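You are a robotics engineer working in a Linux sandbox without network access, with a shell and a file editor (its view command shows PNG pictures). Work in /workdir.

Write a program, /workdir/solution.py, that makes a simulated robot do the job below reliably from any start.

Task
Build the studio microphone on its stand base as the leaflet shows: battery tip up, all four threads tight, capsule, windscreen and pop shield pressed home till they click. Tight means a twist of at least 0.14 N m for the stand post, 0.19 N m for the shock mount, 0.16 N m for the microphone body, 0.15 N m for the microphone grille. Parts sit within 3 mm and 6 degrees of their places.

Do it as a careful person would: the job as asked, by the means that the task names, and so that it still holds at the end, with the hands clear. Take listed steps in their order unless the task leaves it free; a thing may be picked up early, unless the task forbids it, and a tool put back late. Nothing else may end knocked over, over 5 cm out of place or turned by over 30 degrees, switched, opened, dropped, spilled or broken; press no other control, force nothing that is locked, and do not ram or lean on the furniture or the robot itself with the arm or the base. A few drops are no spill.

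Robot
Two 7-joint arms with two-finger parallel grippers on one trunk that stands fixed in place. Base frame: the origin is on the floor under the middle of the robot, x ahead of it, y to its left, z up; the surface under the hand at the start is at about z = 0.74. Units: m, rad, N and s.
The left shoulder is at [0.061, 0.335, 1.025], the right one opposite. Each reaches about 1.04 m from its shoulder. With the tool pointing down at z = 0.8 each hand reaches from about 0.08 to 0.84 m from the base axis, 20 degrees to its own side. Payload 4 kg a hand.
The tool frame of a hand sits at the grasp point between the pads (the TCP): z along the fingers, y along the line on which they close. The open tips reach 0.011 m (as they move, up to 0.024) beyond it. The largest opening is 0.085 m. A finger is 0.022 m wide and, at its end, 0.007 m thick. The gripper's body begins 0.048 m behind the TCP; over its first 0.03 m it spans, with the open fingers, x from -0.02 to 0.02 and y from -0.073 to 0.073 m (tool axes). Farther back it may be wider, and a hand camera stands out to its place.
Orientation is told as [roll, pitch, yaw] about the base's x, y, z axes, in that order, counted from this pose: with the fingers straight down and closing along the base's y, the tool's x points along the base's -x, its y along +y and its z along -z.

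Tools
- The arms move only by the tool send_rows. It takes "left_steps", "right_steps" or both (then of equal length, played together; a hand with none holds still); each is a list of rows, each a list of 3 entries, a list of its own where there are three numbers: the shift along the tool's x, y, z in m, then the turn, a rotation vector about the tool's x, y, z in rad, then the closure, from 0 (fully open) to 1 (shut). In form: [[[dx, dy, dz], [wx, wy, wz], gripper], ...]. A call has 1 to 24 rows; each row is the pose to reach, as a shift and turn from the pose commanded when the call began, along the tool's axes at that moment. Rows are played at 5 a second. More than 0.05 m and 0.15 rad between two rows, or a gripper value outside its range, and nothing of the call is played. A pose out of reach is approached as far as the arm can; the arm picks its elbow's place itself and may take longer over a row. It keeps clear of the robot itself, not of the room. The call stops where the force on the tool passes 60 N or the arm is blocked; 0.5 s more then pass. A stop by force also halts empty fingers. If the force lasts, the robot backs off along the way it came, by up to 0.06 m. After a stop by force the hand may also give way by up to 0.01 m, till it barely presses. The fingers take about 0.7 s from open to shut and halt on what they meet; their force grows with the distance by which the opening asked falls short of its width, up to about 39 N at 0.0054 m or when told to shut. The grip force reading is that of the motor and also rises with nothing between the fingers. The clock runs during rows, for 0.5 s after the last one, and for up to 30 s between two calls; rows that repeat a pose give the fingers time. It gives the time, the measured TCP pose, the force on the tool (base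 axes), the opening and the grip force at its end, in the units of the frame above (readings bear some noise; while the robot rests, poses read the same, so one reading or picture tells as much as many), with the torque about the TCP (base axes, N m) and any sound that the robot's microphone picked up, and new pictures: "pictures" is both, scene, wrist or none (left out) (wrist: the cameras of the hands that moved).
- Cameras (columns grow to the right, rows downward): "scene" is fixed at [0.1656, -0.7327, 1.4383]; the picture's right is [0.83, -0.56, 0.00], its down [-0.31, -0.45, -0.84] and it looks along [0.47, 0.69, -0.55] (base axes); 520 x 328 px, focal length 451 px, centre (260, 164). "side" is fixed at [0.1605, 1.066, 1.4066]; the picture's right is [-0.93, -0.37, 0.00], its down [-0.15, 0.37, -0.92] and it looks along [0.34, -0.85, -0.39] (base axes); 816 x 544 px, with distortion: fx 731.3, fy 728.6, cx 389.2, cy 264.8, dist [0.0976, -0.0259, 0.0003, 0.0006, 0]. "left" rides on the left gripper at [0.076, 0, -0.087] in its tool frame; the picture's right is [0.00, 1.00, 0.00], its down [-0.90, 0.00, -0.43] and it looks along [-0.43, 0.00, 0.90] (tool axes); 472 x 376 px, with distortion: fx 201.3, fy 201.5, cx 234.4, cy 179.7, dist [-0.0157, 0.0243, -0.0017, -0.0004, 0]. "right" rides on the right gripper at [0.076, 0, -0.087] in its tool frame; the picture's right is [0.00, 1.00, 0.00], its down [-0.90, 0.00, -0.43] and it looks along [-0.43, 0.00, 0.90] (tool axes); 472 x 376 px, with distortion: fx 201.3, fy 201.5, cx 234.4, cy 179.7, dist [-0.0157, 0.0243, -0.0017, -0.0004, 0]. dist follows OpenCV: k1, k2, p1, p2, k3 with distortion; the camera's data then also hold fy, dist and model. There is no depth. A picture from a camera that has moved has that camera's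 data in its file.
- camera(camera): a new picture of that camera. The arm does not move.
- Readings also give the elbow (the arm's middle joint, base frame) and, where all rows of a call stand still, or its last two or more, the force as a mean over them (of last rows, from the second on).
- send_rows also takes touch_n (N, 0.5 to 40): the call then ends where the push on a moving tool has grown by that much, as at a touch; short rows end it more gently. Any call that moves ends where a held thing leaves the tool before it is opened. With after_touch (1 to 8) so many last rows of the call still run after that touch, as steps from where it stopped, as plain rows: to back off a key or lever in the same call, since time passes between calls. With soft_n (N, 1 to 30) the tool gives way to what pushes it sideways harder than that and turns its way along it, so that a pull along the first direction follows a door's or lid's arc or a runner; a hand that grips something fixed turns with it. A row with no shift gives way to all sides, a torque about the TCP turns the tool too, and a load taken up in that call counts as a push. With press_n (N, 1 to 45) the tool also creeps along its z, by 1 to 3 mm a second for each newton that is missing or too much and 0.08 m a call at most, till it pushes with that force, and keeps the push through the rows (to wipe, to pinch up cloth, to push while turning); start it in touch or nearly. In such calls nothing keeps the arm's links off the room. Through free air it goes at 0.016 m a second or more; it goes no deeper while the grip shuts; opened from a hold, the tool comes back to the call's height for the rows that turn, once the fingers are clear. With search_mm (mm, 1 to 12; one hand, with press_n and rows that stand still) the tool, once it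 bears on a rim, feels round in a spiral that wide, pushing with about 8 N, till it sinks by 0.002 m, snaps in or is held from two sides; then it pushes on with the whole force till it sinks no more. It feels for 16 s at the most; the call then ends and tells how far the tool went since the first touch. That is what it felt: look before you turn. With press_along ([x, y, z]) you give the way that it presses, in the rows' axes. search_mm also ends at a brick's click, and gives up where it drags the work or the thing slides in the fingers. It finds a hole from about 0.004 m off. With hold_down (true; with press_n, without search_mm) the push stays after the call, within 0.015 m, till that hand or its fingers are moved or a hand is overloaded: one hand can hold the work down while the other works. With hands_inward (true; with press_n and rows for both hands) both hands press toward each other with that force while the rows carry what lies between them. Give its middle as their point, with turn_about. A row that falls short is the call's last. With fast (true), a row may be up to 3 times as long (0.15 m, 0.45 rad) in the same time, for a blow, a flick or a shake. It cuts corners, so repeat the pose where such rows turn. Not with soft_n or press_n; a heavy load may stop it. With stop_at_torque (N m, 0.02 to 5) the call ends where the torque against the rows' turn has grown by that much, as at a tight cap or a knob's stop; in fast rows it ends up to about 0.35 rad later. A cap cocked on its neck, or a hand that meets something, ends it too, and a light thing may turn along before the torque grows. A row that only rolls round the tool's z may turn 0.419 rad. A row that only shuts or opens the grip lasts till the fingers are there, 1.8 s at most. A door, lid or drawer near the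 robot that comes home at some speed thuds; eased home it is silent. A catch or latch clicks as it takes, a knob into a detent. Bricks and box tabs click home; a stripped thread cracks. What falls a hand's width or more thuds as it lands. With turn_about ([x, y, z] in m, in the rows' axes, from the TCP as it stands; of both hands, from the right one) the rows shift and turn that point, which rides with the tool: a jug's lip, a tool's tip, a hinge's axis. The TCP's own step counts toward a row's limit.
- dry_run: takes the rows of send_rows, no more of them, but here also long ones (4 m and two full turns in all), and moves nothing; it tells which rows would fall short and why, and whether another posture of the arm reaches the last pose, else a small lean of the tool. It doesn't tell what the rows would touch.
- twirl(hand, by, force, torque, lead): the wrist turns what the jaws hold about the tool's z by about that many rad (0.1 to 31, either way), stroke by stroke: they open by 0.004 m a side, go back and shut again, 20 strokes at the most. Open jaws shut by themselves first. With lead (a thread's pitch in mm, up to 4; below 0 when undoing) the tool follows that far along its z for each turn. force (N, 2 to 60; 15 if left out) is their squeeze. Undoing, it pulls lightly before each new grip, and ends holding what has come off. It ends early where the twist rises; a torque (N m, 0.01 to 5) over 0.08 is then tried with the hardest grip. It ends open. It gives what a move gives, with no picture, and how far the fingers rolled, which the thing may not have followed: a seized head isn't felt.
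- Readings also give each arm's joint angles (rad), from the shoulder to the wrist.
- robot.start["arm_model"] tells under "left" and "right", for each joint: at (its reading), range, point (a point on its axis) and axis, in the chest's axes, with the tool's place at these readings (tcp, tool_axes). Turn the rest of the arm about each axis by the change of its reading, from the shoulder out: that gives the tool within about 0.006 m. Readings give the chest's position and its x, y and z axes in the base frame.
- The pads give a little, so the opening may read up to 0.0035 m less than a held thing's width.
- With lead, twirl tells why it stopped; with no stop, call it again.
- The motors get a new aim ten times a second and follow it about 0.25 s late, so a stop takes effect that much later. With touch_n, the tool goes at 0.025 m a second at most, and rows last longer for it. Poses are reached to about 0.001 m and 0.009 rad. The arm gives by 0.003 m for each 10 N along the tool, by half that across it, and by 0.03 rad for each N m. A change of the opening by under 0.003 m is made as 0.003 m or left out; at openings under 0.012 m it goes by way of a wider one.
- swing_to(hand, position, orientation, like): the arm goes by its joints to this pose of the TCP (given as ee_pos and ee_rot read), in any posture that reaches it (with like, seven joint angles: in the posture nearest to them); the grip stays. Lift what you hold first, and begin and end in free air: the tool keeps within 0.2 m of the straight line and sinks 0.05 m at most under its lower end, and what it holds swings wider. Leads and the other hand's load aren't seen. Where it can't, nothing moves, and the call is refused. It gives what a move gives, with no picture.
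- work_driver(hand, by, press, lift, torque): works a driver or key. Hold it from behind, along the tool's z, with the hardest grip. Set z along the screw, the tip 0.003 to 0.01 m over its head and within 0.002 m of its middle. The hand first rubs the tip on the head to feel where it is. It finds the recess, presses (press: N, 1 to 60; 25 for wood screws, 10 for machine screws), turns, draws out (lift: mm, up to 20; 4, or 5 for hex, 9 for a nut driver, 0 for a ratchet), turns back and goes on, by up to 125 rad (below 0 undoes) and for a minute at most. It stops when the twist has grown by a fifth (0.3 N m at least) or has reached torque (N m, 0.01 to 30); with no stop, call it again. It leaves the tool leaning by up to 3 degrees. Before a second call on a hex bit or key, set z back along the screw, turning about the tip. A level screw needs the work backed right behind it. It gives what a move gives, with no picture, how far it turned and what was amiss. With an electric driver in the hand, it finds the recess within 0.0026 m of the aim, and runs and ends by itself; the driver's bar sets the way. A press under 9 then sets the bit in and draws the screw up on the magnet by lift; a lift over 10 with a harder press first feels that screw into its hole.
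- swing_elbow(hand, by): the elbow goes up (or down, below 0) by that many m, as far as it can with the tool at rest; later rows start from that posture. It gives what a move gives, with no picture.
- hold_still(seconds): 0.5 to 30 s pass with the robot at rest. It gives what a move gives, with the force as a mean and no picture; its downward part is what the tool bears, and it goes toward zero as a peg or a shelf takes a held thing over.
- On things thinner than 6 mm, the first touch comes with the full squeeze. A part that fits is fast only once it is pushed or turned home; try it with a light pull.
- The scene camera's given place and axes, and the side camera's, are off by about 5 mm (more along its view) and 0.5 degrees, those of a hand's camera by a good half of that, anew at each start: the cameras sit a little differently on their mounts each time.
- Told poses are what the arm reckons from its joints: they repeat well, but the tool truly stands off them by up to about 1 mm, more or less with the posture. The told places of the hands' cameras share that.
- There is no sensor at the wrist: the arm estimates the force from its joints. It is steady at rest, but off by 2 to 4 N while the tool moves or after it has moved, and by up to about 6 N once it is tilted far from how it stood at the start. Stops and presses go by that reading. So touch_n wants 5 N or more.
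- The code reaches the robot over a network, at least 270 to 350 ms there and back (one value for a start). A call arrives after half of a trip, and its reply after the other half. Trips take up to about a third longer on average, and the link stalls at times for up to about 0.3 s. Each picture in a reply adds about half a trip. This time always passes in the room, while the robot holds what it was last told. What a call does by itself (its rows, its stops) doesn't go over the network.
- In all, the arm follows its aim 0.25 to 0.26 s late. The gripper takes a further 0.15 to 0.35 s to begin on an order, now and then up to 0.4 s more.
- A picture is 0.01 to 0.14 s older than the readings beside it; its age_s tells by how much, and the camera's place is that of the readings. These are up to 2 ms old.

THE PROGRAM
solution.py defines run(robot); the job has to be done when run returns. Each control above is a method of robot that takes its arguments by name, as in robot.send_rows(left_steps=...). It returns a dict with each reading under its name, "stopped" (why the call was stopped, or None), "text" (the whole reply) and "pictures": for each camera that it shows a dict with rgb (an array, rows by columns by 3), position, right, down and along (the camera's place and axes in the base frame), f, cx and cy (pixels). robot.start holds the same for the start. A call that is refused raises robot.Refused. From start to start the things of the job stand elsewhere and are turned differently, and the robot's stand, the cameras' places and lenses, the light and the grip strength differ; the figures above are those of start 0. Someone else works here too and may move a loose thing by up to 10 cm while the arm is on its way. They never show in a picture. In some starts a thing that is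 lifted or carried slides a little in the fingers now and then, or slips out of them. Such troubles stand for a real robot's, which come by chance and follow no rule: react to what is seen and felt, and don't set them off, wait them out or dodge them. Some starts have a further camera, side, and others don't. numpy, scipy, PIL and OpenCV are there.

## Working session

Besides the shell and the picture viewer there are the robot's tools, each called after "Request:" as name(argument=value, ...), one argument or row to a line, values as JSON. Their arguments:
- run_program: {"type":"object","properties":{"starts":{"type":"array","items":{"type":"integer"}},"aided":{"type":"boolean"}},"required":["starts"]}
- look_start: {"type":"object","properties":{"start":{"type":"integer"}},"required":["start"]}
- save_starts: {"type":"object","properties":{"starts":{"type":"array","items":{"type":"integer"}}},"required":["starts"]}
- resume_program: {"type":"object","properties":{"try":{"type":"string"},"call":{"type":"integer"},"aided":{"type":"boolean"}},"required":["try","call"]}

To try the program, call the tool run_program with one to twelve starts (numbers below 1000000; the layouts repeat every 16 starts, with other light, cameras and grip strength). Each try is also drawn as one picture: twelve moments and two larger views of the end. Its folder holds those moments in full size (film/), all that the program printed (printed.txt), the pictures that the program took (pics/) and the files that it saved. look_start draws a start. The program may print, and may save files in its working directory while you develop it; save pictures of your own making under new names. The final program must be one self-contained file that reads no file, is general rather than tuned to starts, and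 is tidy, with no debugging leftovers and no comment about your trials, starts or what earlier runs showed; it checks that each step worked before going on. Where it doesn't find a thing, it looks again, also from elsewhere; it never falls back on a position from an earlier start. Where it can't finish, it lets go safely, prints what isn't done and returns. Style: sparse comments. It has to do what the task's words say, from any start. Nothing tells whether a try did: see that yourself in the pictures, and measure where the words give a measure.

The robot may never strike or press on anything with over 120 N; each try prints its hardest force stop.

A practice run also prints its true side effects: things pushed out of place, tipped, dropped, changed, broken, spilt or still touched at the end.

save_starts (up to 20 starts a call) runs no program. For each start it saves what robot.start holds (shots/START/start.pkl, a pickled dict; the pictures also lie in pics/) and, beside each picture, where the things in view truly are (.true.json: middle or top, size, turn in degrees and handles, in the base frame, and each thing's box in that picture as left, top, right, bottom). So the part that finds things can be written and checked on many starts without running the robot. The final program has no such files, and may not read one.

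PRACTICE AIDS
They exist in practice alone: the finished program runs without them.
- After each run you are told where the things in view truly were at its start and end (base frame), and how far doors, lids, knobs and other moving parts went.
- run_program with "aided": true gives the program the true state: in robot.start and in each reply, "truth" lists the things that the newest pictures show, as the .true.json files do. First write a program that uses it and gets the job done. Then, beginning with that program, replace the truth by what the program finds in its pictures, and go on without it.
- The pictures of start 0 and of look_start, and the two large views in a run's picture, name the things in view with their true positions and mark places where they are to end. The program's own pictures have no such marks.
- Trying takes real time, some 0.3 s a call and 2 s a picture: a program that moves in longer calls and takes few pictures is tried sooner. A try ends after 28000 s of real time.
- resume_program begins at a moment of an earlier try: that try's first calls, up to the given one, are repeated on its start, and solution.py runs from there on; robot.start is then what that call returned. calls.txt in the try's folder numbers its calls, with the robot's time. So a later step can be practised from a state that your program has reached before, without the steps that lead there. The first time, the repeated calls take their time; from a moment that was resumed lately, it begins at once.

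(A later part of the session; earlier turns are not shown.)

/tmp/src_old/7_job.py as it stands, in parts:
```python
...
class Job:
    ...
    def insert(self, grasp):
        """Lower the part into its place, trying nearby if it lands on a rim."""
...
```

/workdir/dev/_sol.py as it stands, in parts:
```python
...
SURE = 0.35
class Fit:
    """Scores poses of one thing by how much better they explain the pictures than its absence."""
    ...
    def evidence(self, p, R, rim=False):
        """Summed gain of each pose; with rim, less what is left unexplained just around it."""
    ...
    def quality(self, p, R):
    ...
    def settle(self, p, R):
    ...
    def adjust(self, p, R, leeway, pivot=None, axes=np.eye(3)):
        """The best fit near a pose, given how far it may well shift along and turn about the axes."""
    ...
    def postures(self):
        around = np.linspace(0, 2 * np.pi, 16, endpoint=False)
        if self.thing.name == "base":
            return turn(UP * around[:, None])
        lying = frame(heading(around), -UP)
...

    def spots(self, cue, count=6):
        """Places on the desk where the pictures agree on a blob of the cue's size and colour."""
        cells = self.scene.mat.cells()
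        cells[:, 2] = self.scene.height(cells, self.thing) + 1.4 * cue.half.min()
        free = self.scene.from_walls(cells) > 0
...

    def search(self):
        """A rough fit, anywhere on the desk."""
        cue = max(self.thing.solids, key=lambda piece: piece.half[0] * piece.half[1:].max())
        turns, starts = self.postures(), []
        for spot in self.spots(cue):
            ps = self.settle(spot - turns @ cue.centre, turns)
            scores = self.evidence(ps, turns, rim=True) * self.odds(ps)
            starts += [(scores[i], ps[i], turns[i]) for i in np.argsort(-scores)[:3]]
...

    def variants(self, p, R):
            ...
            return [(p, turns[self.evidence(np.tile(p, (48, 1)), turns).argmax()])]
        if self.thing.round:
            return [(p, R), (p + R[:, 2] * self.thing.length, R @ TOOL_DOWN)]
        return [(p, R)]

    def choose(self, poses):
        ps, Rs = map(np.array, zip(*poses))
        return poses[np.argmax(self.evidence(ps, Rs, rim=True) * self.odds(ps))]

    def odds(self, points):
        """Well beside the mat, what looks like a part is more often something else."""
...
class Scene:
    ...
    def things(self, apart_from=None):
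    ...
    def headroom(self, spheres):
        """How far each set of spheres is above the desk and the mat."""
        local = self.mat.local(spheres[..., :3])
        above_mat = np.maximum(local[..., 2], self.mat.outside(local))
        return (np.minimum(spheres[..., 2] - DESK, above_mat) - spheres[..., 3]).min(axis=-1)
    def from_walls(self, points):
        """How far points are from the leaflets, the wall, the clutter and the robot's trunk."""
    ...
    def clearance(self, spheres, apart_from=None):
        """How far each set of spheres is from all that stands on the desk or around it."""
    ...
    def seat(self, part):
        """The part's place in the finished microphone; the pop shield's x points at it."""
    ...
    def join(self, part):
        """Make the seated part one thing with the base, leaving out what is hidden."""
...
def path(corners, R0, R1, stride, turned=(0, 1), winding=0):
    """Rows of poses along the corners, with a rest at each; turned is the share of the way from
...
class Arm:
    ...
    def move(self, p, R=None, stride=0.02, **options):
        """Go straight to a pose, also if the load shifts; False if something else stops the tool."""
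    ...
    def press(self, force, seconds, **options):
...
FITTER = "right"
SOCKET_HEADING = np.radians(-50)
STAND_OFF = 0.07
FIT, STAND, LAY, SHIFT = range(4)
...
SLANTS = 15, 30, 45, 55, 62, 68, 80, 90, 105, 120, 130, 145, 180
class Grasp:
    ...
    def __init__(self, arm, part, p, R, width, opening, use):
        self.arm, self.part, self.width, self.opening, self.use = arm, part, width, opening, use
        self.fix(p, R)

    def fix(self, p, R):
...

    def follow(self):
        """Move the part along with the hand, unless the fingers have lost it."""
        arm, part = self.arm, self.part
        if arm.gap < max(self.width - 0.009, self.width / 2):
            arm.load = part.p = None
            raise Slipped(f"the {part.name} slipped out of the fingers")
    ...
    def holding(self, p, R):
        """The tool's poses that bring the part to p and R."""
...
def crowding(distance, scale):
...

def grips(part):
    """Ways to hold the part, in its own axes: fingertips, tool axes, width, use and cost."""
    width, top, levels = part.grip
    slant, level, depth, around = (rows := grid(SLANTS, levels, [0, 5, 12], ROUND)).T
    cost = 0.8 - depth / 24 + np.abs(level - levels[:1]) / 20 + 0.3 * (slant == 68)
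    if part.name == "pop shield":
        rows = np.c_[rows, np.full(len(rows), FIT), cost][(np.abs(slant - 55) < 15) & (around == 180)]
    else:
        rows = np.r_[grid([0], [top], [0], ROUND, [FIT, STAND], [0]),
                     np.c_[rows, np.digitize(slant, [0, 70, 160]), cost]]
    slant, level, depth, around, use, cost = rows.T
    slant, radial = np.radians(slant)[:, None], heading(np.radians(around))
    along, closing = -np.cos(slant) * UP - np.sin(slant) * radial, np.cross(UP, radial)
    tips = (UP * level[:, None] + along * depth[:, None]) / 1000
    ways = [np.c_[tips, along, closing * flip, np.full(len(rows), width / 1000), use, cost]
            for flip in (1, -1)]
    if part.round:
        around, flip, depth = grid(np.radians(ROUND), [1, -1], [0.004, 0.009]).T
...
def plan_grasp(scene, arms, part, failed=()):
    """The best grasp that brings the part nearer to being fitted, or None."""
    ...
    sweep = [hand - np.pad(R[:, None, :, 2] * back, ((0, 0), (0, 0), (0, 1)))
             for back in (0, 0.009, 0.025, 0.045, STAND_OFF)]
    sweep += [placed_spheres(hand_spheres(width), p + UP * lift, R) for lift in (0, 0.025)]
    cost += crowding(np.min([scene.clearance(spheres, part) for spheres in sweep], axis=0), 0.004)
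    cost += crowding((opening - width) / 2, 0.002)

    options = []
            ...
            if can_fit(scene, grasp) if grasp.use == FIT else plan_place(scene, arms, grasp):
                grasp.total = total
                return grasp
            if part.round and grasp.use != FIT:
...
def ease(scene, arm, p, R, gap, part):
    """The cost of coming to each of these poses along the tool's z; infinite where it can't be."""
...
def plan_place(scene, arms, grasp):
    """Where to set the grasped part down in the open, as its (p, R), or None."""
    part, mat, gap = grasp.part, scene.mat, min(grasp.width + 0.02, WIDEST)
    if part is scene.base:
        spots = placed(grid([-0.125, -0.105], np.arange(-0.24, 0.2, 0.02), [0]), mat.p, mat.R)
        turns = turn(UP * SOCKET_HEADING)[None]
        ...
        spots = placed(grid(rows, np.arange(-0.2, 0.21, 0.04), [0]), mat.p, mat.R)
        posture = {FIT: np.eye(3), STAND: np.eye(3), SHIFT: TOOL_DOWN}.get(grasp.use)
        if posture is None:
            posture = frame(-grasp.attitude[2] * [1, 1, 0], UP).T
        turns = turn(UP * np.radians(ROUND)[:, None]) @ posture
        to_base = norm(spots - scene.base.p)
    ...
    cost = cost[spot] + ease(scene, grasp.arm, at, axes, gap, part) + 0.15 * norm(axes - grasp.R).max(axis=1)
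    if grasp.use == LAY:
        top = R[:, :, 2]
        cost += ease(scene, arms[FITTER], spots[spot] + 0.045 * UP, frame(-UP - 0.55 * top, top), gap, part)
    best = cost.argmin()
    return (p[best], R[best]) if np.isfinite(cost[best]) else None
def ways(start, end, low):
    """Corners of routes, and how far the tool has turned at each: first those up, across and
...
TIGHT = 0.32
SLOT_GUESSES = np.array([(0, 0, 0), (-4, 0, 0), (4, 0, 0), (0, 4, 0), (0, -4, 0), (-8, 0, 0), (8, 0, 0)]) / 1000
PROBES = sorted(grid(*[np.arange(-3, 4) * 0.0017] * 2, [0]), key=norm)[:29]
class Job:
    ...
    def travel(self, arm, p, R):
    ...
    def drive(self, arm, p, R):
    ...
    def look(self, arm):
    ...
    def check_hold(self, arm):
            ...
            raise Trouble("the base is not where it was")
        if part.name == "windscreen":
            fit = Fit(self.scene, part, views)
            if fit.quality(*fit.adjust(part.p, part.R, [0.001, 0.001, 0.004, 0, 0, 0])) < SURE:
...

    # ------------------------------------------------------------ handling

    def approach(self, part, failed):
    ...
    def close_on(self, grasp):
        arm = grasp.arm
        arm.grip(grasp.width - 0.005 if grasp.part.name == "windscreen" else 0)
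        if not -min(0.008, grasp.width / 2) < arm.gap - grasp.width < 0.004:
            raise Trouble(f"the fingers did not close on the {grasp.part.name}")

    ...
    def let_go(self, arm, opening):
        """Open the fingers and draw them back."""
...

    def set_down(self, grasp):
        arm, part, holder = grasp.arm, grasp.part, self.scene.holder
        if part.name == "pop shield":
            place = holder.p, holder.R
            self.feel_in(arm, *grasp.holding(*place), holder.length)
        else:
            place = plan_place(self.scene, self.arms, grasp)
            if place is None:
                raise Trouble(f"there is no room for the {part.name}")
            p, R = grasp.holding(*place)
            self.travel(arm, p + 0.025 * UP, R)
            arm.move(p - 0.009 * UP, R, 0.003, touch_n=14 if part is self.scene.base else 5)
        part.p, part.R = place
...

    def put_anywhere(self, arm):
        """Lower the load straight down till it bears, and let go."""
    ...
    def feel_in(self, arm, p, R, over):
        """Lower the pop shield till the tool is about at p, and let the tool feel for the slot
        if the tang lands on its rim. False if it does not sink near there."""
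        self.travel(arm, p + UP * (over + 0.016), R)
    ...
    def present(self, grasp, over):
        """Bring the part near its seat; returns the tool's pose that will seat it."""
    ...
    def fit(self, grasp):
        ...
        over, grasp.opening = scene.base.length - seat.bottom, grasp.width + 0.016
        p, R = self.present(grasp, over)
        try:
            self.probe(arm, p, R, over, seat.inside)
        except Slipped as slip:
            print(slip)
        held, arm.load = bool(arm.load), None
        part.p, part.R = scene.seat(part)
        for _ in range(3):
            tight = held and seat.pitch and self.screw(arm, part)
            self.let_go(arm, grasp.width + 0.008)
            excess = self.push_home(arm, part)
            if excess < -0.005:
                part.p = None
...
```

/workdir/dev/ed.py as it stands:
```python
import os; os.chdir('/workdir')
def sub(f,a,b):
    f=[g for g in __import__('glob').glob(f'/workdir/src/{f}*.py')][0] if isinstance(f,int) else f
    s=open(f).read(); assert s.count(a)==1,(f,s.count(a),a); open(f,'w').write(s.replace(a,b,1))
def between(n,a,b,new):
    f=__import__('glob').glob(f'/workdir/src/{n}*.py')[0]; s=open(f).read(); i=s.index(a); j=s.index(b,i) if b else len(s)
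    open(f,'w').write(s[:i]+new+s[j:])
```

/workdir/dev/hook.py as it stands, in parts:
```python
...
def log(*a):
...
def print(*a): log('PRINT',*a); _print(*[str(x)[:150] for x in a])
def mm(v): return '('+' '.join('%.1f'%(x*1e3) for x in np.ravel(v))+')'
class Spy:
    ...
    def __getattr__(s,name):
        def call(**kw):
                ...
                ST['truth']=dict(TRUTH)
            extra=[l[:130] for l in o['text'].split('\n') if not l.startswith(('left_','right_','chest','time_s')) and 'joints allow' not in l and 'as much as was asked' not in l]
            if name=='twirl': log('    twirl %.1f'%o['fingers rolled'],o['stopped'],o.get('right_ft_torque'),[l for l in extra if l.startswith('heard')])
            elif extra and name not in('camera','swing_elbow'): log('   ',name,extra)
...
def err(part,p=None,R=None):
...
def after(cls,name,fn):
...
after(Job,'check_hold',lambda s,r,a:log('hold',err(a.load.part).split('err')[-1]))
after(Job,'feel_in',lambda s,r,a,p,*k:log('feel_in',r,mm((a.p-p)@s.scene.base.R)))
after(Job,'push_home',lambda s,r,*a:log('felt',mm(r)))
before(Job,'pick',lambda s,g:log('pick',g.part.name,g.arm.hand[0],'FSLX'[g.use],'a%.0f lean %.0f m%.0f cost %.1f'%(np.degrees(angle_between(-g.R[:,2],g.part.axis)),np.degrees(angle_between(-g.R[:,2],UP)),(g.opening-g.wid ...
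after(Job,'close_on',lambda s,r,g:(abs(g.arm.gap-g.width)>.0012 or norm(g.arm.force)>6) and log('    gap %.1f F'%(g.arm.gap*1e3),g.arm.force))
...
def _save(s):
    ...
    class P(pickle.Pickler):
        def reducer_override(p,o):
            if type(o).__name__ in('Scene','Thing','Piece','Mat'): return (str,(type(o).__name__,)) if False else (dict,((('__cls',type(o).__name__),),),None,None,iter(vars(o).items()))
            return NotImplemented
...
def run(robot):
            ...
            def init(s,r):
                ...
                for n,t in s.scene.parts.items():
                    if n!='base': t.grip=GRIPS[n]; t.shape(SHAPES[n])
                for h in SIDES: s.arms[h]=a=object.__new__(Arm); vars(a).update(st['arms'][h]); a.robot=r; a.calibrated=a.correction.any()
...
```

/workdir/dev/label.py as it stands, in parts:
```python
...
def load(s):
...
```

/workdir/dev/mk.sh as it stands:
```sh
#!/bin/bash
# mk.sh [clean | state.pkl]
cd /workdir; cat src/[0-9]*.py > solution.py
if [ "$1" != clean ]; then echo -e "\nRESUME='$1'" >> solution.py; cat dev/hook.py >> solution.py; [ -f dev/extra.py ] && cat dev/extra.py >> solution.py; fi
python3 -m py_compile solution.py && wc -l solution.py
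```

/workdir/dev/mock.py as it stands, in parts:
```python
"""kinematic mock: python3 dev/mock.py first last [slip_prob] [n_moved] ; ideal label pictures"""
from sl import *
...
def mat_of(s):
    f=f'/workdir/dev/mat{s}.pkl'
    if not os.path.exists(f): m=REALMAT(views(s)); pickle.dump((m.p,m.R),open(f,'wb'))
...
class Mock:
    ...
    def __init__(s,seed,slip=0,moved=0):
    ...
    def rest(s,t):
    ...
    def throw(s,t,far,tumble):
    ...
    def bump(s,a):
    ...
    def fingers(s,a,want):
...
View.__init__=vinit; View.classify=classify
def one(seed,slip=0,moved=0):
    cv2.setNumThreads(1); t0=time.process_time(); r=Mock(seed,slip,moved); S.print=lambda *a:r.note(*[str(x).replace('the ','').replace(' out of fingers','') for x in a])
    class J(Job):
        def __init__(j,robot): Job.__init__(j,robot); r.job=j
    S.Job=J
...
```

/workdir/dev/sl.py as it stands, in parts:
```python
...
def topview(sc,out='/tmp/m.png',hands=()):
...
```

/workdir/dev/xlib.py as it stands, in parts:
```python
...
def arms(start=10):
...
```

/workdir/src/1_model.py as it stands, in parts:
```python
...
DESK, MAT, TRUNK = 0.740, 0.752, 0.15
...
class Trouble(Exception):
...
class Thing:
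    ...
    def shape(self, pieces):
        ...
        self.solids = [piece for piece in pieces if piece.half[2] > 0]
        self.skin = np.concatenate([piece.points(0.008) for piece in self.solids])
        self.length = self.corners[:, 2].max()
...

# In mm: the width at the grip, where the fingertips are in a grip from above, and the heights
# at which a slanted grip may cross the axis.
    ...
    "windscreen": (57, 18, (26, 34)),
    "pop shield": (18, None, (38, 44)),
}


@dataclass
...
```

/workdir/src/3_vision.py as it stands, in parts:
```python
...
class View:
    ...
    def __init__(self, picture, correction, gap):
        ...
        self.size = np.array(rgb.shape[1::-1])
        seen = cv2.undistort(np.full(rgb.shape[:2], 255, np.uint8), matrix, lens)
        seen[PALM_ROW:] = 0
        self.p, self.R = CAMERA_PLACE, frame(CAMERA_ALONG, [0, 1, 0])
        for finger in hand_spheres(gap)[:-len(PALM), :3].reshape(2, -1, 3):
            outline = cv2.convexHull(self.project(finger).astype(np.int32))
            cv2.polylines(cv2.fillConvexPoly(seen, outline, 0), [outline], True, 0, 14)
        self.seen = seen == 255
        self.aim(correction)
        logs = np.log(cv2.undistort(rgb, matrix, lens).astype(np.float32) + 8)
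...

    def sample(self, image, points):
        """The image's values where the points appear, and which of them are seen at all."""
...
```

```bash
cd /workdir; export OMP_NUM_THREADS=1 OPENBLAS_NUM_THREADS=1; python3 - <<'E'
import sys; sys.path.insert(0,'dev')
from ed import *
sub(1,'''# In mm: the width at the grip,''','''# In mm: the width at the grip,''')
sub(1,'''    "pop shield": (18, None, (38, 44)),
}
''','''    "pop shield": (18, None, (38, 44)),
}
NECK_WIDTH, NECK_LEVELS, FOAM_SQUEEZE = 6, (122, 98, 74), 0.008
''')
sub(3,'''    def sample(self, image, points):''','''    def hide(self, spheres):
        """Ignore the part of the picture that these spheres span."""
        points = spheres[:, None, :3] + spheres[:, None, 3:] * unit(grid(*[[-1, 0, 1]] * 3))
        outline = cv2.convexHull(self.project(points.reshape(-1, 3)).astype(np.int32))
        shown = cv2.fillConvexPoly(self.seen.astype(np.uint8), outline, 0)
        self.seen = cv2.polylines(shown, [outline], True, 0, 14) > 0

    def sample(self, image, points):''')
sub(3,'''        seen = cv2.undistort(np.full(rgb.shape[:2], 255, np.uint8), matrix, lens)
        seen[PALM_ROW:] = 0
        self.p, self.R = CAMERA_PLACE, frame(CAMERA_ALONG, [0, 1, 0])
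        for finger in hand_spheres(gap)[:-len(PALM), :3].reshape(2, -1, 3):
            outline = cv2.convexHull(self.project(finger).astype(np.int32))
            cv2.polylines(cv2.fillConvexPoly(seen, outline, 0), [outline], True, 0, 14)
        self.seen = seen == 255
''','''        self.seen = cv2.undistort(np.full(rgb.shape[:2], 255, np.uint8), matrix, lens) == 255
        self.seen[PALM_ROW:] = False
        self.p, self.R = CAMERA_PLACE, frame(CAMERA_ALONG, [0, 1, 0])
        for finger in np.split(hand_spheres(gap)[:-len(PALM)], 2):
            self.hide(finger)
''')
sub(6,'''        self.arm, self.part, self.width, self.opening, self.use = arm, part, width, opening, use
''','''        self.arm, self.part, self.width, self.opening, self.use = arm, part, width, opening, use
        self.soft = part.name == "windscreen"
''')
sub(6,'''    def follow(self):
        """Move the part along with the hand, unless the fingers have lost it."""
        arm, part = self.arm, self.part
        if arm.gap < max(self.width - 0.009, self.width / 2):
''','''    def holds(self):
        """Whether the fingers stand as far apart as the part would keep them."""
        return max(self.width / 3, self.width - 0.008 * (1 + self.soft)) < self.arm.gap < self.width + 0.004

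    def follow(self):
        """Move the part along with the hand, unless the fingers have lost it."""
        arm, part = self.arm, self.part
        if arm.gap < self.width and not self.holds():
''')
between(6,'def grips(part):','    slant, radial =','''def grips(part):
    """Ways to hold the part, in its own axes: fingertips, tool axes, width, use and cost."""
    width, top, levels = part.grip
    slant, level, depth, around = (rows := grid(SLANTS, levels, [0, 5, 12], ROUND, [width])).T[:4]
    cost = 0.8 - depth / 24 + np.abs(level - levels[:1]) / 20 + 0.3 * (slant == 68)
    if part.name == "pop shield":
        leans = [62, 75, 90, 105, 118]
        rows = np.r_[np.c_[rows, np.full(len(rows), FIT), cost][(np.abs(slant - 55) < 15) & (around == 180)],
                     grid(leans, [26, 38, 50], [2], [180], [width], [LAY], [1]),
                     grid(leans, NECK_LEVELS, [2], [180], [NECK_WIDTH], [LAY], [1])]
    else:
        rows = np.r_[grid([0], [top], [0], ROUND, [width], [FIT, STAND], [0]),
                     np.c_[rows, np.digitize(slant, [0, 70, 160]), cost]]
    slant, level, depth, around, width, use, cost = rows.T
''')
sub(6,'''    ways = [np.c_[tips, along, closing * flip, np.full(len(rows), width / 1000), use, cost]
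            for flip in (1, -1)]
''','''    ways = [np.c_[tips, along, closing * flip, width / 1000, use, cost] for flip in (1, -1)]
''')
sub(6,'''        posture = {FIT: np.eye(3), STAND: np.eye(3), SHIFT: TOOL_DOWN}.get(grasp.use)
        if posture is None:
            posture = frame(-grasp.attitude[2] * [1, 1, 0], UP).T
''','''        posture = TOOL_DOWN if grasp.use == SHIFT else np.eye(3)
        if lay:
            posture = frame(-grasp.attitude[2] * [1, 1, 0], UP).T
''')
sub(6,'''    part, mat, gap = grasp.part, scene.mat, min(grasp.width + 0.02, WIDEST)
''','''    part, mat, gap = grasp.part, scene.mat, min(grasp.width + 0.02, WIDEST)
    lay = grasp.use == LAY or part.name == "pop shield"
''')
sub(6,'''    if grasp.use == LAY:
        top = R[:, :, 2]
        cost += ease(scene, arms[FITTER], spots[spot] + 0.045 * UP, frame(-UP - 0.55 * top, top), gap, part)
''','''    if lay:
        top, skin = R[:, :, 2], placed(part.skin, p, R)
        grip = p + top * part.grip[2][0] / 1000 + 0.03 * unit(UP + 0.55 * top)
        cost += ease(scene, arms[FITTER], grip, frame(-UP - 0.55 * top, top), gap + 0.012, part)
        room = scene.clearance(np.pad(skin, ((0, 0), (0, 0), (0, 1))), part)
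        cost[(room < 0.015) | (np.ptp(mat.height(skin), axis=1) > 0)] = np.inf
''')
sub(6,'''                grasp.total = total
''','')
sub(7,'''        arm.grip(grasp.width - 0.005 if grasp.part.name == "windscreen" else 0)
        if not -min(0.008, grasp.width / 2) < arm.gap - grasp.width < 0.004:
''','''        arm.grip(grasp.width - FOAM_SQUEEZE if grasp.soft else 0)
        if not grasp.holds():
''')
sub(7,'''        if part.name == "windscreen":
            fit = Fit(self.scene, part, views)''','''        if arm.load.soft:
            fit = Fit(self.scene, part, views)''')
between(7,'    def set_down(self, grasp):','    def put_anywhere','''    def set_down(self, grasp):
        arm, part = grasp.arm, grasp.part
        place = plan_place(self.scene, self.arms, grasp)
        if place is None:
            raise Trouble(f"there is no room for the {part.name}")
        p, R = grasp.holding(*place)
        self.travel(arm, p + 0.025 * UP, R)
        arm.move(p - 0.009 * UP, R, 0.003, touch_n=14 if part is self.scene.base else 5)
        part.p, part.R = place
        self.let_go(arm, grasp.width + 0.02)

''')
sub(7,'''    # ------------------------------------------------------------ handling
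''','''    def check_tilt(self, grasp):
        """Let the free hand see from the side how the pop shield now sits in the fingers."""
        arm, part = grasp.arm, grasp.part
        other, = set(self.arms.values()) - {arm}
        aside = unit(part.R[:, 1] * np.sign(part.R[1, 1]) + [0, 0.6, 0]) * other.side * [1, 1, 0]
        self.drive(other, part.middle + 0.16 * aside + 0.2 * UP, frame(-UP - 0.3 * aside, aside))
        view = self.look(other)
        view.hide(placed_spheres(hand_spheres(arm.gap), arm.p, arm.R))
        fit = Fit(self.scene, part, [view])
        pivot = arm.p + (tip_reach(arm.gap) - 0.005) * arm.R[:, 2]
        tilts = turn(np.outer(np.linspace(-0.5, 0.5, 21), part.R[:, 1]))
        pose = fit.choose(list(zip(pivot + tilts @ (part.p - pivot), tilts @ part.R)))
        pose = fit.adjust(*pose, [0, 0, 0.008, 0, 0.08, 0], pivot, pose[1])
        if fit.quality(*pose) > SURE:
            part.p, part.R = pose
            grasp.fix(arm.p, arm.R)

    # ------------------------------------------------------------ handling
''')
sub(7,'''        """Lower the pop shield till the tool is about at p, and let the tool feel for the slot
        if the tang lands on its rim. False if it does not sink near there."""''','''        """Lower the pop shield till the tool is about at p, and let the tool feel for the slot
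        if the tang lands on its rim. False if it does not sink near there."""''')
sub(7,'''        p, R = self.present(grasp, over)
        with suppress(Slipped):
            for offset in SLOT_GUESSES @ self.scene.base.R.T:
                if self.feel_in(arm, p + offset, R, over):
                    arm.press(seat.push, 2)
                if "snap" in arm.heard:
                    break
                arm.move(arm.p + UP * (over + 0.006), R, 0.004, touch_n=12)
''','''        p, R = self.present(grasp, over)
        with suppress(Slipped):
            for offset in SLOT_GUESSES @ self.scene.base.R.T:
                if self.feel_in(arm, p + offset, R, over):
                    arm.press(seat.push, 2)
                if "snap" in arm.heard:
                    break
                arm.move(arm.p + UP * (over + 0.012), R, 0.004, touch_n=12)
                self.present(grasp, over)
                self.check_tilt(grasp)
                p, R = grasp.holding(*self.scene.seat(part))
''')
sub(7,'''SLOT_GUESSES = np.array([(0, 0, 0), (-4, 0, 0), (4, 0, 0), (0, 4, 0), (0, -4, 0), (-8, 0, 0), (8, 0, 0)]) / 1000''','''SLOT_GUESSES = np.array([(0, 0, 0), (0, 0, 0), (-3, 0, 0), (3, 0, 0), (0, 4, 0), (0, -4, 0)]) / 1000''')
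sub('dev/hook.py',"after(Job,'feel_in'","after(Job,'check_tilt',lambda s,r,g:log('tilt',err(g.part)))\nafter(Job,'feel_in'")
sub('dev/hook.py',"""extra=[l[:130] for l in o['text'].split('\\n') if not l.startswith(('left_','right_','chest','time_s'))""","""extra=[l[:130].replace('; the commanded pose is now the measured one','') for l in o['text'].split('\\n') if not l.startswith(('left_','right_','chest','time_s','stops so far'))""")
sub('dev/hook.py',"m%.0f cost %.1f'","m%.0f w%.0f'")
sub('dev/hook.py',"getattr(g,'total',0)","g.width*1e3")
sub('dev/hook.py',"if type(o).__name__ in('Scene'","if type(o).__name__ in('Scene'")
sub('dev/mock.py',"def one(seed,slip=0,moved=0):","""def only_shield(r,j):
    T=r.sc; b=T.base; b.p=T.mat.p+T.mat.R@[-.125,r.rng.choice([-.04,-.04,-.1,.04]),0]; b.p[2]=DESK; b.R=turn(UP*(SOCKET_HEADING-r.rng.uniform(0,.45))); T.fitted.append(b)
    for n in list(SEATS)[:-1]: T.join(T.parts[n])
    sh=T.parts['pop shield']; f=r.rng.random(); sh.p=sh.p*f+(1-f)*T.seat(sh)[0]; r.throw(sh,.12,True)
    j.scene=copy.deepcopy(T); j.scene.parts['pop shield'].p=None
    for a in j.arms.values(): a.calibrated=True
def one(seed,slip=0,moved=0):""")
sub('dev/mock.py',"Job.__init__(j,robot); r.job=j","Job.__init__(j,robot); r.job=j; os.environ.get('SHIELD') and only_shield(r,j)")
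E
pkill -f mock.py; cut -c1-330 /tmp/mock1.txt | tail -n +9; SHIELD=1 timeout 560 python3 dev/mock.py 100 129 0 0 | cut -c1-250
```

```text
100 FAIL 469c 84s 78:pop shield was not found; 469:Not fitted: pop shield
101 ok 56c 10s 
102 FAIL 1867c 295s 31:fingers did not close on pop shield; 310:pop shield could not be made out; 342:fingers did not close on pop shield; 621:pop shield could not be made out; 653:fingers did not close on pop shield; 932:pop shield could not be made
103 FAIL 1873c 307s 311:pop shield could not be made out; 1873:Not fitted: pop shield
104 ok 173c 51s 31:fingers did not close on pop shield; 78:pop shield could not be made out; 93:fingers did not close on pop shield
```

```bash
cd /workdir; export OMP_NUM_THREADS=1 OPENBLAS_NUM_THREADS=1; pkill -f mock.py; cat > dev/mdbg.py <<'E'
"""python3 dev/mdbg.py seed slip moved maxcalls"""
import mock; from mock import *
np.set_printoptions(precision=3,suppress=True,linewidth=200)
seed,slip,moved,mx=[float(x) for x in sys.argv[1:5]]; R_={}
oi=Mock.__init__
def ii(s,*a): oi(s,*a); R_['r']=s
Mock.__init__=ii
def wrap(name,fn):
    old=getattr(Job,name)
    def new(s,*a):
        o=old(s,*a); fn(s,*a)
        if R_['r'].n>mx: topview(R_['r'].sc); sys.exit()
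        return o
    setattr(Job,name,new)
def show(tag,t):
    r=R_['r']; T=r.sc.parts.get(t.name)
    print(r.n,tag,t.name,'true',T.middle,T.axis,'bel',t.p is not None and (t.middle-T.middle,t.axis,t.R[:,0]))
wrap('review',lambda s,v,t:show('review%d'%len(v),t))
if os.environ.get('SHIELD'): wrap('survey',lambda s:show('survey',s.scene.parts['pop shield']))
op=S.plan_grasp
def pg(*a):
    g=op(*a); print('   grasp',g and (g.arm.hand,g.use,g.width,g.opening,g.p,g.R[:,2])); return g
S.plan_grasp=pg
print(one(int(seed),slip,int(moved)))
E
for s in 100 103 102; do SHIELD=1 python3 dev/mdbg.py $s 0 0 $((s==100?20:45)) | cut -c1-230 | head -12; echo; done
```

```text
36 survey pop shield true [0.619 0.161 0.758] [ 0.573 -0.82   0.   ] bel False

18 survey pop shield true [ 0.628 -0.144  0.758] [-0.201  0.98   0.   ] bel (array([0.033, 0.017, 0.   ]), array([-0.681,  0.733,  0.   ]), array([ 0.,  0., -1.]))
23 survey pop shield true [ 0.628 -0.144  0.758] [-0.201  0.98   0.   ] bel (array([0.033, 0.017, 0.   ]), array([-0.681,  0.733,  0.   ]), array([ 0.,  0., -1.]))
   grasp ('right', np.int64(0), np.float64(0.018), np.float64(0.041999999999999996), array([ 0.701, -0.171,  0.78 ]), array([ 0.32 , -0.344, -0.883]))
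25 review1 pop shield true [ 0.628 -0.144  0.758] [-0.201  0.98   0.   ] bel False
44 survey pop shield true [ 0.628 -0.144  0.758] [-0.201  0.98   0.   ] bel (array([0.033, 0.017, 0.   ]), array([-0.681,  0.733,  0.   ]), array([ 0.,  0., -1.]))
   grasp ('right', np.int64(0), np.float64(0.018), np.float64(0.041999999999999996), array([ 0.701, -0.171,  0.78 ]), array([ 0.32 , -0.344, -0.883]))
47 review1 pop shield true [ 0.628 -0.144  0.758] [-0.201  0.98   0.   ] bel False

18 survey pop shield true [0.411 0.14  0.746] [-0.51 -0.86  0.  ] bel (array([-0.099, -0.034,  0.   ]), array([ 0.93 , -0.367,  0.   ]), array([ 0.,  0., -1.]))
23 survey pop shield true [0.411 0.14  0.746] [-0.51 -0.86  0.  ] bel (array([-0.099, -0.034,  0.   ]), array([ 0.93 , -0.367,  0.   ]), array([ 0.,  0., -1.]))
   grasp ('right', np.int64(0), np.float64(0.018), np.float64(0.041999999999999996), array([0.254, 0.129, 0.769]), array([-0.349,  0.137, -0.927]))
25 review1 pop shield true [0.411 0.14  0.746] [-0.51 -0.86  0.  ] bel (array([-0.099, -0.035, -0.   ]), array([ 0.933, -0.361, -0.   ]), array([-0., -0., -1.]))
25 survey pop shield true [0.411 0.14  0.746] [-0.51 -0.86  0.  ] bel (array([-0.099, -0.035, -0.   ]), array([ 0.933, -0.361, -0.   ]), array([-0., -0., -1.]))
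   grasp ('right', np.int64(0), np.float64(0.018), np.float64(0.041999999999999996), array([0.254, 0.128, 0.769]), array([-0.349,  0.135, -0.927]))
27 review2 pop shield true [0.411 0.14  0.746] [-0.51 -0.86  0.  ] bel (array([-0.099, -0.035,  0.   ]), array([ 0.933, -0.361,  0.   ]), array([ 0.,  0., -1.]))
27 survey pop shield true [0.411 0.14  0.746] [-0.51 -0.86  0.  ] bel (array([-0.099, -0.035,  0.   ]), array([ 0.933, -0.361,  0.   ]), array([ 0.,  0., -1.]))
   grasp ('right', np.int64(0), np.float64(0.018), np.float64(0.041999999999999996), array([0.254, 0.128, 0.769]), array([-0.349,  0.135, -0.927]))
34 survey pop shield true [0.411 0.14  0.746] [-0.51 -0.86  0.  ] bel (array([-0.099, -0.035,  0.   ]), array([ 0.933, -0.361,  0.   ]), array([ 0.,  0., -1.]))
   grasp ('right', np.int64(0), np.float64(0.018), np.float64(0.041999999999999996), array([0.256, 0.127, 0.768]), array([-0.438,  0.169, -0.883]))
37 review1 pop shield true [0.411 0.14  0.746] [-0.51 -0.86  0.  ] bel False
```

```bash
cd /workdir; export OMP_NUM_THREADS=1 OPENBLAS_NUM_THREADS=1; python3 - <<'E'
import sys; sys.path.insert(0,'dev')
from ed import *
sub(1,'''        self.skin = np.concatenate(''','''        self.cue = max(self.solids, key=lambda piece: piece.half[0] * piece.half[1:].max())
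        self.skin = np.concatenate(''')
sub(4,'''    def spots(self, cue, count=6):
        """Places on the desk where the pictures agree on a blob of the cue's size and colour."""
        cells = self.scene.mat.cells()
''','''    def spots(self, count=6):
        """Places on the desk where the pictures agree on a blob like the thing's largest piece."""
        cells, cue = self.scene.mat.cells(), self.thing.cue
''')
sub(4,'''        cue = max(self.thing.solids, key=lambda piece: piece.half[0] * piece.half[1:].max())
        turns, starts = self.postures(), []
        for spot in self.spots(cue):
            ps = self.settle(spot - turns @ cue.centre, turns)
''','''        turns, starts = self.postures(), []
        for spot in self.spots():
            ps = self.settle(spot - turns @ self.thing.cue.centre, turns)
''')
between(4,'''        if self.thing.name == "base":
            turns = R @''','    def choose','''        if self.thing.round:
            return [(p, R), (p + R[:, 2] * self.thing.length, R @ TOOL_DOWN)]
        disc = self.thing.cue
        turns = R @ turn(np.outer(np.radians(np.arange(0, 360, 3)), disc.axes[:, 2]))
        ps = p + (R - turns) @ disc.centre
        best = self.evidence(ps, turns).argmax()
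        return [(ps[best], turns[best])]

''')
sub('dev/hook.py',"if n!='base': t.grip=GRIPS[n]; t.shape(SHAPES[n])","t.shape(t.pieces)\n                    if n!='base': t.grip=GRIPS[n]; t.shape(SHAPES[n])")
E
for s in 100 103 102; do SHIELD=1 python3 dev/mdbg.py $s 0 0 $((s==100?20:45)) | cut -c1-230 | head -12; echo; done;  SHIELD=1 python3 dev/mdbg.py 100 0 0 20
```

```text
18 survey pop shield true [0.619 0.161 0.758] [ 0.573 -0.82   0.   ] bel (array([0., 0., 0.]), array([ 0.575, -0.818,  0.   ]), array([-0., -0., -1.]))
23 survey pop shield true [0.619 0.161 0.758] [ 0.573 -0.82   0.   ] bel (array([0., 0., 0.]), array([ 0.575, -0.818,  0.   ]), array([-0., -0., -1.]))

18 survey pop shield true [ 0.628 -0.144  0.758] [-0.201  0.98   0.   ] bel (array([ 0., -0.,  0.]), array([-0.198,  0.98 ,  0.   ]), array([-0., -0., -1.]))
23 survey pop shield true [ 0.628 -0.144  0.758] [-0.201  0.98   0.   ] bel (array([ 0., -0.,  0.]), array([-0.198,  0.98 ,  0.   ]), array([-0., -0., -1.]))
   grasp ('right', np.int64(0), np.float64(0.018), np.float64(0.032), array([ 0.638, -0.197,  0.78 ]), array([ 0.093, -0.46 , -0.883]))
25 review1 pop shield true [ 0.628 -0.144  0.758] [-0.201  0.98   0.   ] bel (array([ 0., -0.,  0.]), array([-0.198,  0.98 ,  0.   ]), array([-0., -0., -1.]))
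25 survey pop shield true [ 0.628 -0.144  0.758] [-0.201  0.98   0.   ] bel (array([ 0., -0.,  0.]), array([-0.198,  0.98 ,  0.   ]), array([-0., -0., -1.]))
   grasp ('right', np.int64(0), np.float64(0.018), np.float64(0.032), array([ 0.638, -0.197,  0.78 ]), array([ 0.093, -0.46 , -0.883]))
27 review2 pop shield true [ 0.628 -0.144  0.758] [-0.201  0.98   0.   ] bel (array([ 0., -0.,  0.]), array([-0.198,  0.98 ,  0.   ]), array([-0., -0., -1.]))
27 survey pop shield true [ 0.628 -0.144  0.758] [-0.201  0.98   0.   ] bel (array([ 0., -0.,  0.]), array([-0.198,  0.98 ,  0.   ]), array([-0., -0., -1.]))
   grasp ('right', np.int64(0), np.float64(0.018), np.float64(0.032), array([ 0.638, -0.197,  0.78 ]), array([ 0.093, -0.46 , -0.883]))
103 ok 42c 6s 

18 survey pop shield true [0.411 0.14  0.746] [-0.51 -0.86  0.  ] bel (array([-0.,  0.,  0.]), array([-0.508, -0.861,  0.   ]), array([ 0., -0., -1.]))
23 survey pop shield true [0.411 0.14  0.746] [-0.51 -0.86  0.  ] bel (array([-0.,  0.,  0.]), array([-0.508, -0.861,  0.   ]), array([ 0., -0., -1.]))
   grasp ('right', np.int64(0), np.float64(0.018), np.float64(0.041999999999999996), array([0.439, 0.189, 0.769]), array([ 0.19 ,  0.323, -0.927]))
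26 review1 pop shield true [0.411 0.14  0.746] [-0.51 -0.86  0.  ] bel (array([ 0., -0., -0.]), array([-0.508, -0.861, -0.   ]), array([-0.,  0., -1.]))
26 survey pop shield true [0.411 0.14  0.746] [-0.51 -0.86  0.  ] bel (array([ 0., -0., -0.]), array([-0.508, -0.861, -0.   ]), array([-0.,  0., -1.]))
   grasp ('right', np.int64(0), np.float64(0.018), np.float64(0.041999999999999996), array([0.439, 0.188, 0.769]), array([ 0.19 ,  0.323, -0.927]))
28 review2 pop shield true [0.411 0.14  0.746] [-0.51 -0.86  0.  ] bel (array([0., 0., 0.]), array([-0.508, -0.861,  0.   ]), array([ 0., -0., -1.]))
28 survey pop shield true [0.411 0.14  0.746] [-0.51 -0.86  0.  ] bel (array([0., 0., 0.]), array([-0.508, -0.861,  0.   ]), array([ 0., -0., -1.]))
   grasp ('right', np.int64(0), np.float64(0.018), np.float64(0.041999999999999996), array([0.439, 0.189, 0.769]), array([ 0.19 ,  0.323, -0.927]))
34 survey pop shield true [0.411 0.14  0.746] [-0.51 -0.86  0.  ] bel (array([0., 0., 0.]), array([-0.508, -0.861,  0.   ]), array([ 0., -0., -1.]))
   grasp ('right', np.int64(0), np.float64(0.018), np.float64(0.041999999999999996), array([0.439, 0.189, 0.769]), array([ 0.19 ,  0.323, -0.927]))
36 review1 pop shield true [0.411 0.14  0.746] [-0.51 -0.86  0.  ] bel (array([ 0.,  0., -0.]), array([-0.508, -0.861, -0.   ]), array([-0.,  0., -1.]))

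18 survey pop shield true [0.619 0.161 0.758] [ 0.573 -0.82   0.   ] bel (array([0., 0., 0.]), array([ 0.575, -0.818,  0.   ]), array([-0., -0., -1.]))
23 survey pop shield true [0.619 0.161 0.758] [ 0.573 -0.82   0.   ] bel (array([0., 0., 0.]), array([ 0.575, -0.818,  0.   ]), array([-0., -0., -1.]))
```

View /tmp/m.png

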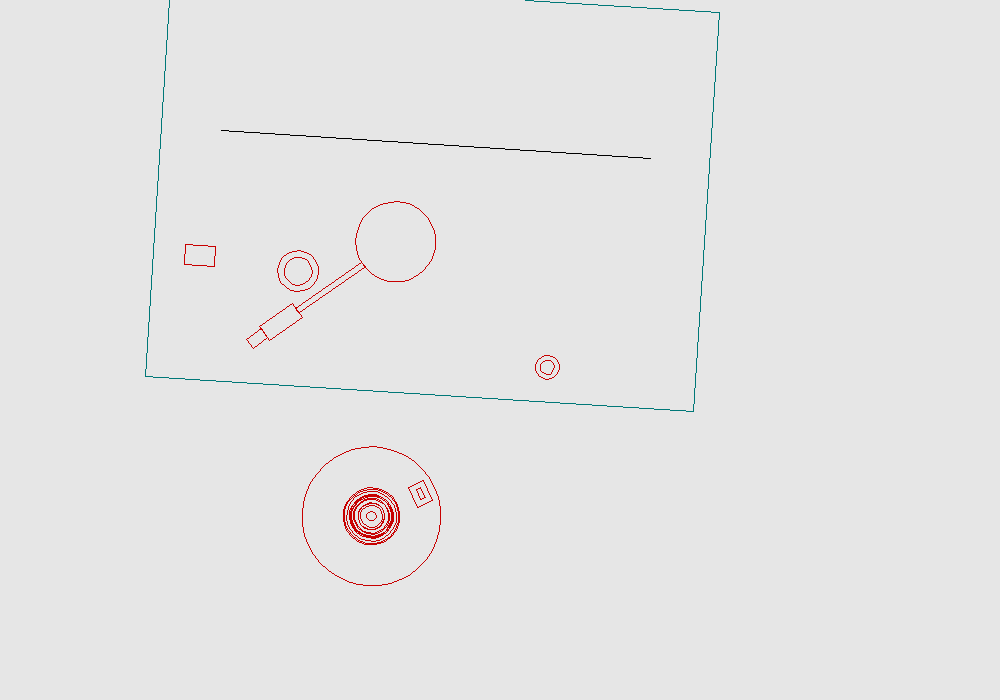

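```bash
cd /workdir; export OMP_NUM_THREADS=1 OPENBLAS_NUM_THREADS=1; cat >> dev/mdbg.py <<'E'
E
python3 - <<'E'
import sys; sys.path.insert(0,'/workdir/dev')
from ed import *
sub('dev/mdbg.py',"op=S.plan_grasp","""wrap('reach',lambda s,g,p,R:print('   reach',g.arm.p-p,g.arm.gap,g.arm.stopped,R_['r'].bump(R_['r'].arms[g.arm.hand])))
og=Arm.grip
def gg(a,gap): og(a,gap); gap or print('   shut',a.gap)
Arm.grip=gg
op=S.plan_grasp""")
E
SHIELD=1 python3 dev/mdbg.py 102 0 0 33 | cut -c1-230 | tail -4
```

```text
28 review2 pop shield true [0.411 0.14  0.746] [-0.51 -0.86  0.  ] bel (array([0., 0., 0.]), array([-0.508, -0.861,  0.   ]), array([ 0., -0., -1.]))
28 survey pop shield true [0.411 0.14  0.746] [-0.51 -0.86  0.  ] bel (array([0., 0., 0.]), array([-0.508, -0.861,  0.   ]), array([ 0., -0., -1.]))
   grasp ('right', np.int64(0), np.float64(0.018), np.float64(0.041999999999999996), array([0.439, 0.189, 0.769]), array([ 0.19 ,  0.323, -0.927]))
34 survey pop shield true [0.411 0.14  0.746] [-0.51 -0.86  0.  ] bel (array([0., 0., 0.]), array([-0.508, -0.861,  0.   ]), array([ 0., -0., -1.]))
```

```bash
cd /workdir; export OMP_NUM_THREADS=1 OPENBLAS_NUM_THREADS=1; python3 - <<'E'
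import sys; sys.path.insert(0,'/workdir/dev')
from ed import *
sub('dev/mdbg.py',"op=S.plan_grasp","""om=Arm.move
def mv(a,p,R=None,*x,**k):
    o=om(a,p,R,*x,**k)
    if not o: print('   stop',a.p-p,R_['r'].bump(R_['r'].arms[a.hand]))
    return o
Arm.move=mv
op=S.plan_grasp""")
E
SHIELD=1 python3 dev/mdbg.py 102 0 0 33 | cut -c1-230 | tail -3;  SHIELD=1 python3 dev/mock.py 102 102 | cut -c1-300
```

```text
   grasp ('right', np.int64(0), np.float64(0.018), np.float64(0.041999999999999996), array([0.439, 0.189, 0.769]), array([ 0.19 ,  0.323, -0.927]))
   stop [-0.002 -0.003  0.008] ('hand-desk', np.float64(-0.000560025139031639))
34 survey pop shield true [0.411 0.14  0.746] [-0.51 -0.86  0.  ] bel (array([0., 0., 0.]), array([-0.508, -0.861,  0.   ]), array([ 0., -0., -1.]))
102 ok 78c 13s 31:hand met something near pop shield
```

```bash
cd /workdir; export OMP_NUM_THREADS=1 OPENBLAS_NUM_THREADS=1; python3 - <<'E'
import sys; sys.path.insert(0,'/workdir/dev')
from ed import *
sub(6,'''    cost += crowding((opening - width) / 2, 0.002)
''','''    cost += crowding(np.min([scene.headroom(spheres) for spheres in sweep[:2]], axis=0) + 0.001, 0.001)
    cost += crowding((opening - width) / 2, 0.002)
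''')
sub(4,"above_mat = np.maximum(local[..., 2], self.mat.outside(local))","above_mat = np.maximum(local[..., 2], self.mat.outside(local) - 0.0015)")
E
cat > dev/t9.py <<'E'
"""grasp planner fuzz: parts rolled up against things. python3 dev/t9.py first last"""
import mock; from mock import *
def case(seed):
    r=Mock(seed); T=r.sc; rng=r.rng; b=T.base; names=list(SEATS)
    b.p=T.mat.p+T.mat.R@[-.125,rng.choice([-.04,-.04,-.1,.04]),0]; b.p[2]=DESK; b.R=turn(UP*SOCKET_HEADING); T.fitted.append(b)
    k=rng.integers(7)
    for n in names[:k]: T.join(T.parts[n])
    for n in names[k+1:-1]:
        t=T.parts[n]
        if b.distance(placed(t.skin,t.p,t.R)).min()<.02: r.throw(t,.1,False)
    t=T.parts[names[k]]; p0=t.p
    for _ in range(200):
        f=rng.random(); t.p=f*p0+(1-f)*b.p; r.throw(t,.06,True)
        if abs(t.axis[2])>.5: continue
        d=np.cross(t.axis,UP)*rng.choice([-1,1])*.001; what=None
        for i in range(120):
            sk=placed(t.skin,t.p+d,t.R); loc=T.mat.local(sk)
            if (sk[:,2]-T.mat.height(sk)).min()<-.001: what='edge'
            elif T.from_walls(sk).min()<0: what='wall'
            else:
                for o in T.things(t):
                    if o.distance(sk).min()<0: what=o.name
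            if what: break
            t.p=t.p+d; r.rest(t)
        if what and np.ptp(T.mat.height(placed(t.skin,t.p,t.R)))==0 or what=='edge': break
    return r,t,what
def go(seed):
    r,t,what=case(seed); t0=time.time(); g=plan_grasp(r.sc,r.arms,t); s=''
    if g:
        sp=[placed_spheres(hand_spheres(w),g.p,g.R) for w in(g.opening,g.width)]
        s='%s w%.0f m%.0f lean%.0f clear %.1f head %.1f'%('FSLX'[g.use],g.width*1e3,(g.opening-g.width)*500,np.degrees(angle_between(g.R[:,2],-UP)),1e3*min(r.sc.clearance(x,t) for x in sp),1e3*min(r.sc.headroom(x) for x in sp))
    return seed,t.name,what,np.round(r.sc.mat.local(t.middle)[:2],2).tolist(),s,round(time.time()-t0,1)
if __name__=='__main__':
    import multiprocessing as mp
    with mp.Pool(2) as P: out=P.map(go,range(int(sys.argv[1]),int(sys.argv[2])+1))
    bad=[o for o in out if not o[4] or float(o[4].split()[-3])<.5 or float(o[4].split()[-1])<.3]
    for o in sorted(bad,key=lambda o:(o[2] or '',o[1])): print(*o)
    import collections; print(len(bad),'of',len(out),collections.Counter(o[2] for o in out),'time',max(o[5] for o in out),np.mean([o[5] for o in out]))
E
timeout 570 python3 dev/t9.py 0 149
```

```text
38 battery base [-0.07, -0.1] L w14 m4 lean18 clear -0.1 head 0.7 1.1
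109 battery base [-0.05, -0.07] L w14 m12 lean15 clear -1.4 head 1.8 1.0
39 battery edge [-0.01, 0.06]  0.1
63 battery edge [-0.01, -0.09] L w14 m12 lean15 clear 11.5 head -1.4 0.6
135 battery edge [-0.01, -0.08] L w14 m12 lean15 clear 9.9 head -1.4 0.7
92 capsule edge [-0.02, -0.03] S w26 m4 lean26 clear 18.0 head 0.2 0.6
102 shock mount holder [0.15, 0.21] S w54 m12 lean47 clear -0.1 head 11.0 0.9
34 post large ring [0.13, 0.17] L w52 m12 lean30 clear -0.4 head 2.0 1.2
68 battery wall [0.24, 0.05] S w14 m4 lean28 clear -0.8 head 1.8 0.6
81 battery wall [0.24, -0.19] L w50 m12 lean15 clear -1.5 head 0.3 0.7
10 of 150 Counter({'base': 53, 'edge': 48, 'small ring': 15, 'wall': 12, 'large ring': 11, 'grille': 5, 'holder': 3, 'battery': 1, 'windscreen': 1, 'capsule': 1}) time 3.1 1.4053333333333333
```

```bash
cd /workdir; export OMP_NUM_THREADS=1 OPENBLAS_NUM_THREADS=1; python3 - <<'E'
import sys; sys.path.insert(0,'/workdir/dev')
from ed import *
between(6,'''        around, flip, depth = grid(''','''    tips, along, closing, rest''','''        around, flip, depth, aside = grid(np.radians(ROUND), [1, -1], [0.001, 0.004, 0.009], [0, -1, 1]).T
        along = heading(around)
        tips = UP * part.length / 2 + along * depth[:, None] + np.cross(UP, along) * 0.007 * aside[:, None]
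        by_ends = np.tile([part.length, LAY], (len(tips), 1))
        ways.append(np.c_[tips, along, flip[:, None] * UP, by_ends, 1 + np.abs(aside) + (depth < 0.004)])
''')
E
timeout 570 python3 dev/t9.py 0 199
```

```text
169 battery edge [-0.02, -0.18] L w14 m4 lean21 clear -2.0 head -0.2 0.7
92 capsule edge [-0.02, -0.03] S w26 m4 lean26 clear 18.0 head 0.2 0.8
102 shock mount holder [0.15, 0.21] S w54 m12 lean47 clear -0.1 head 11.0 1.4
68 battery wall [0.24, 0.05] S w14 m4 lean28 clear -0.8 head 1.8 0.9
4 of 200 Counter({'base': 71, 'edge': 68, 'small ring': 21, 'large ring': 14, 'wall': 13, 'grille': 7, 'holder': 3, 'battery': 1, 'windscreen': 1, 'capsule': 1}) time 3.8 1.581
```

```bash
cd /workdir; export OMP_NUM_THREADS=1 OPENBLAS_NUM_THREADS=1; SHIELD=1 timeout 570 python3 dev/mock.py 100 159 0 0 | cut -c1-250 | grep -v "ok [0-9]*c [0-9]*s $"
```

```text
102 ok 68c 12s 31:hand met something near pop shield
133 ok 42c 7s 32:HIT pop shield-desk -10 in fetch>pick>close_on>grip
```

```bash
cd /workdir; export OMP_NUM_THREADS=1 OPENBLAS_NUM_THREADS=1; python3 - <<'E'
import sys; sys.path.insert(0,'/workdir/dev')
from ed import *
sub(6,"for spheres in sweep[:2]], axis=0) + 0.001","for spheres in sweep[:3]], axis=0) + 0.001")
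sub(6,"for back in (0, 0.009, 0.025, 0.045, STAND_OFF)]","for back in (0, 0.006, 0.013, 0.026, 0.045, STAND_OFF)]")
E
cat > dev/extra.py <<'E'

_plug=Job.plug_in; CNT=[0]
def _wander(s,g):
    arm=g.arm; CNT[0]+=1; p0,R0=arm.p,arm.R
    try:
        for i in range(4 if CNT[0]<5 else 0):
            s.present(g,.018); s.check_tilt(g); s.travel(arm,p0,R0)
    except Slipped:
        log('SLIP gap',mm(arm.gap),mm(arm.p)); s.look(arm); log(TRUTH.get('pop shield')); raise
    _plug(s,g)
Job.plug_in=_wander
E
ls runs/027_start14/state* | tail -2; ls runs/027_start12/state* | tail -1; python3 dev/t2.py 0 15; dev/mk.sh /workdir/runs/027_start14/state$(ls runs/027_start14/state* | tail -1 | grep -o '[0-9]*.pkl')
```

```text
runs/027_start14/state652.pkl
runs/027_start14/state701.pkl
runs/027_start12/state617.pkl
          pop shield|         base|   windscreen|  shock mount|         body|       grille|      capsule|      battery|         post
 0 10s    4   -0 2.5|   1   -2 3.4|   2    0 3.2|   1    0 2.7|   1   -1 2.6|   3   -1 2.6|   3   -0 2.1|   0    0 2.4|   1    0 2.0
15 10s    4   -1 2.5|   6*   0 3.3|   5*  -1 3.4|   5*   0 2.6|   5*  -1 2.1|   4    0 1.9|   7*  10 2.1|   6*   0 1.5|   4   -3 1.0
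1723 solution.py
```

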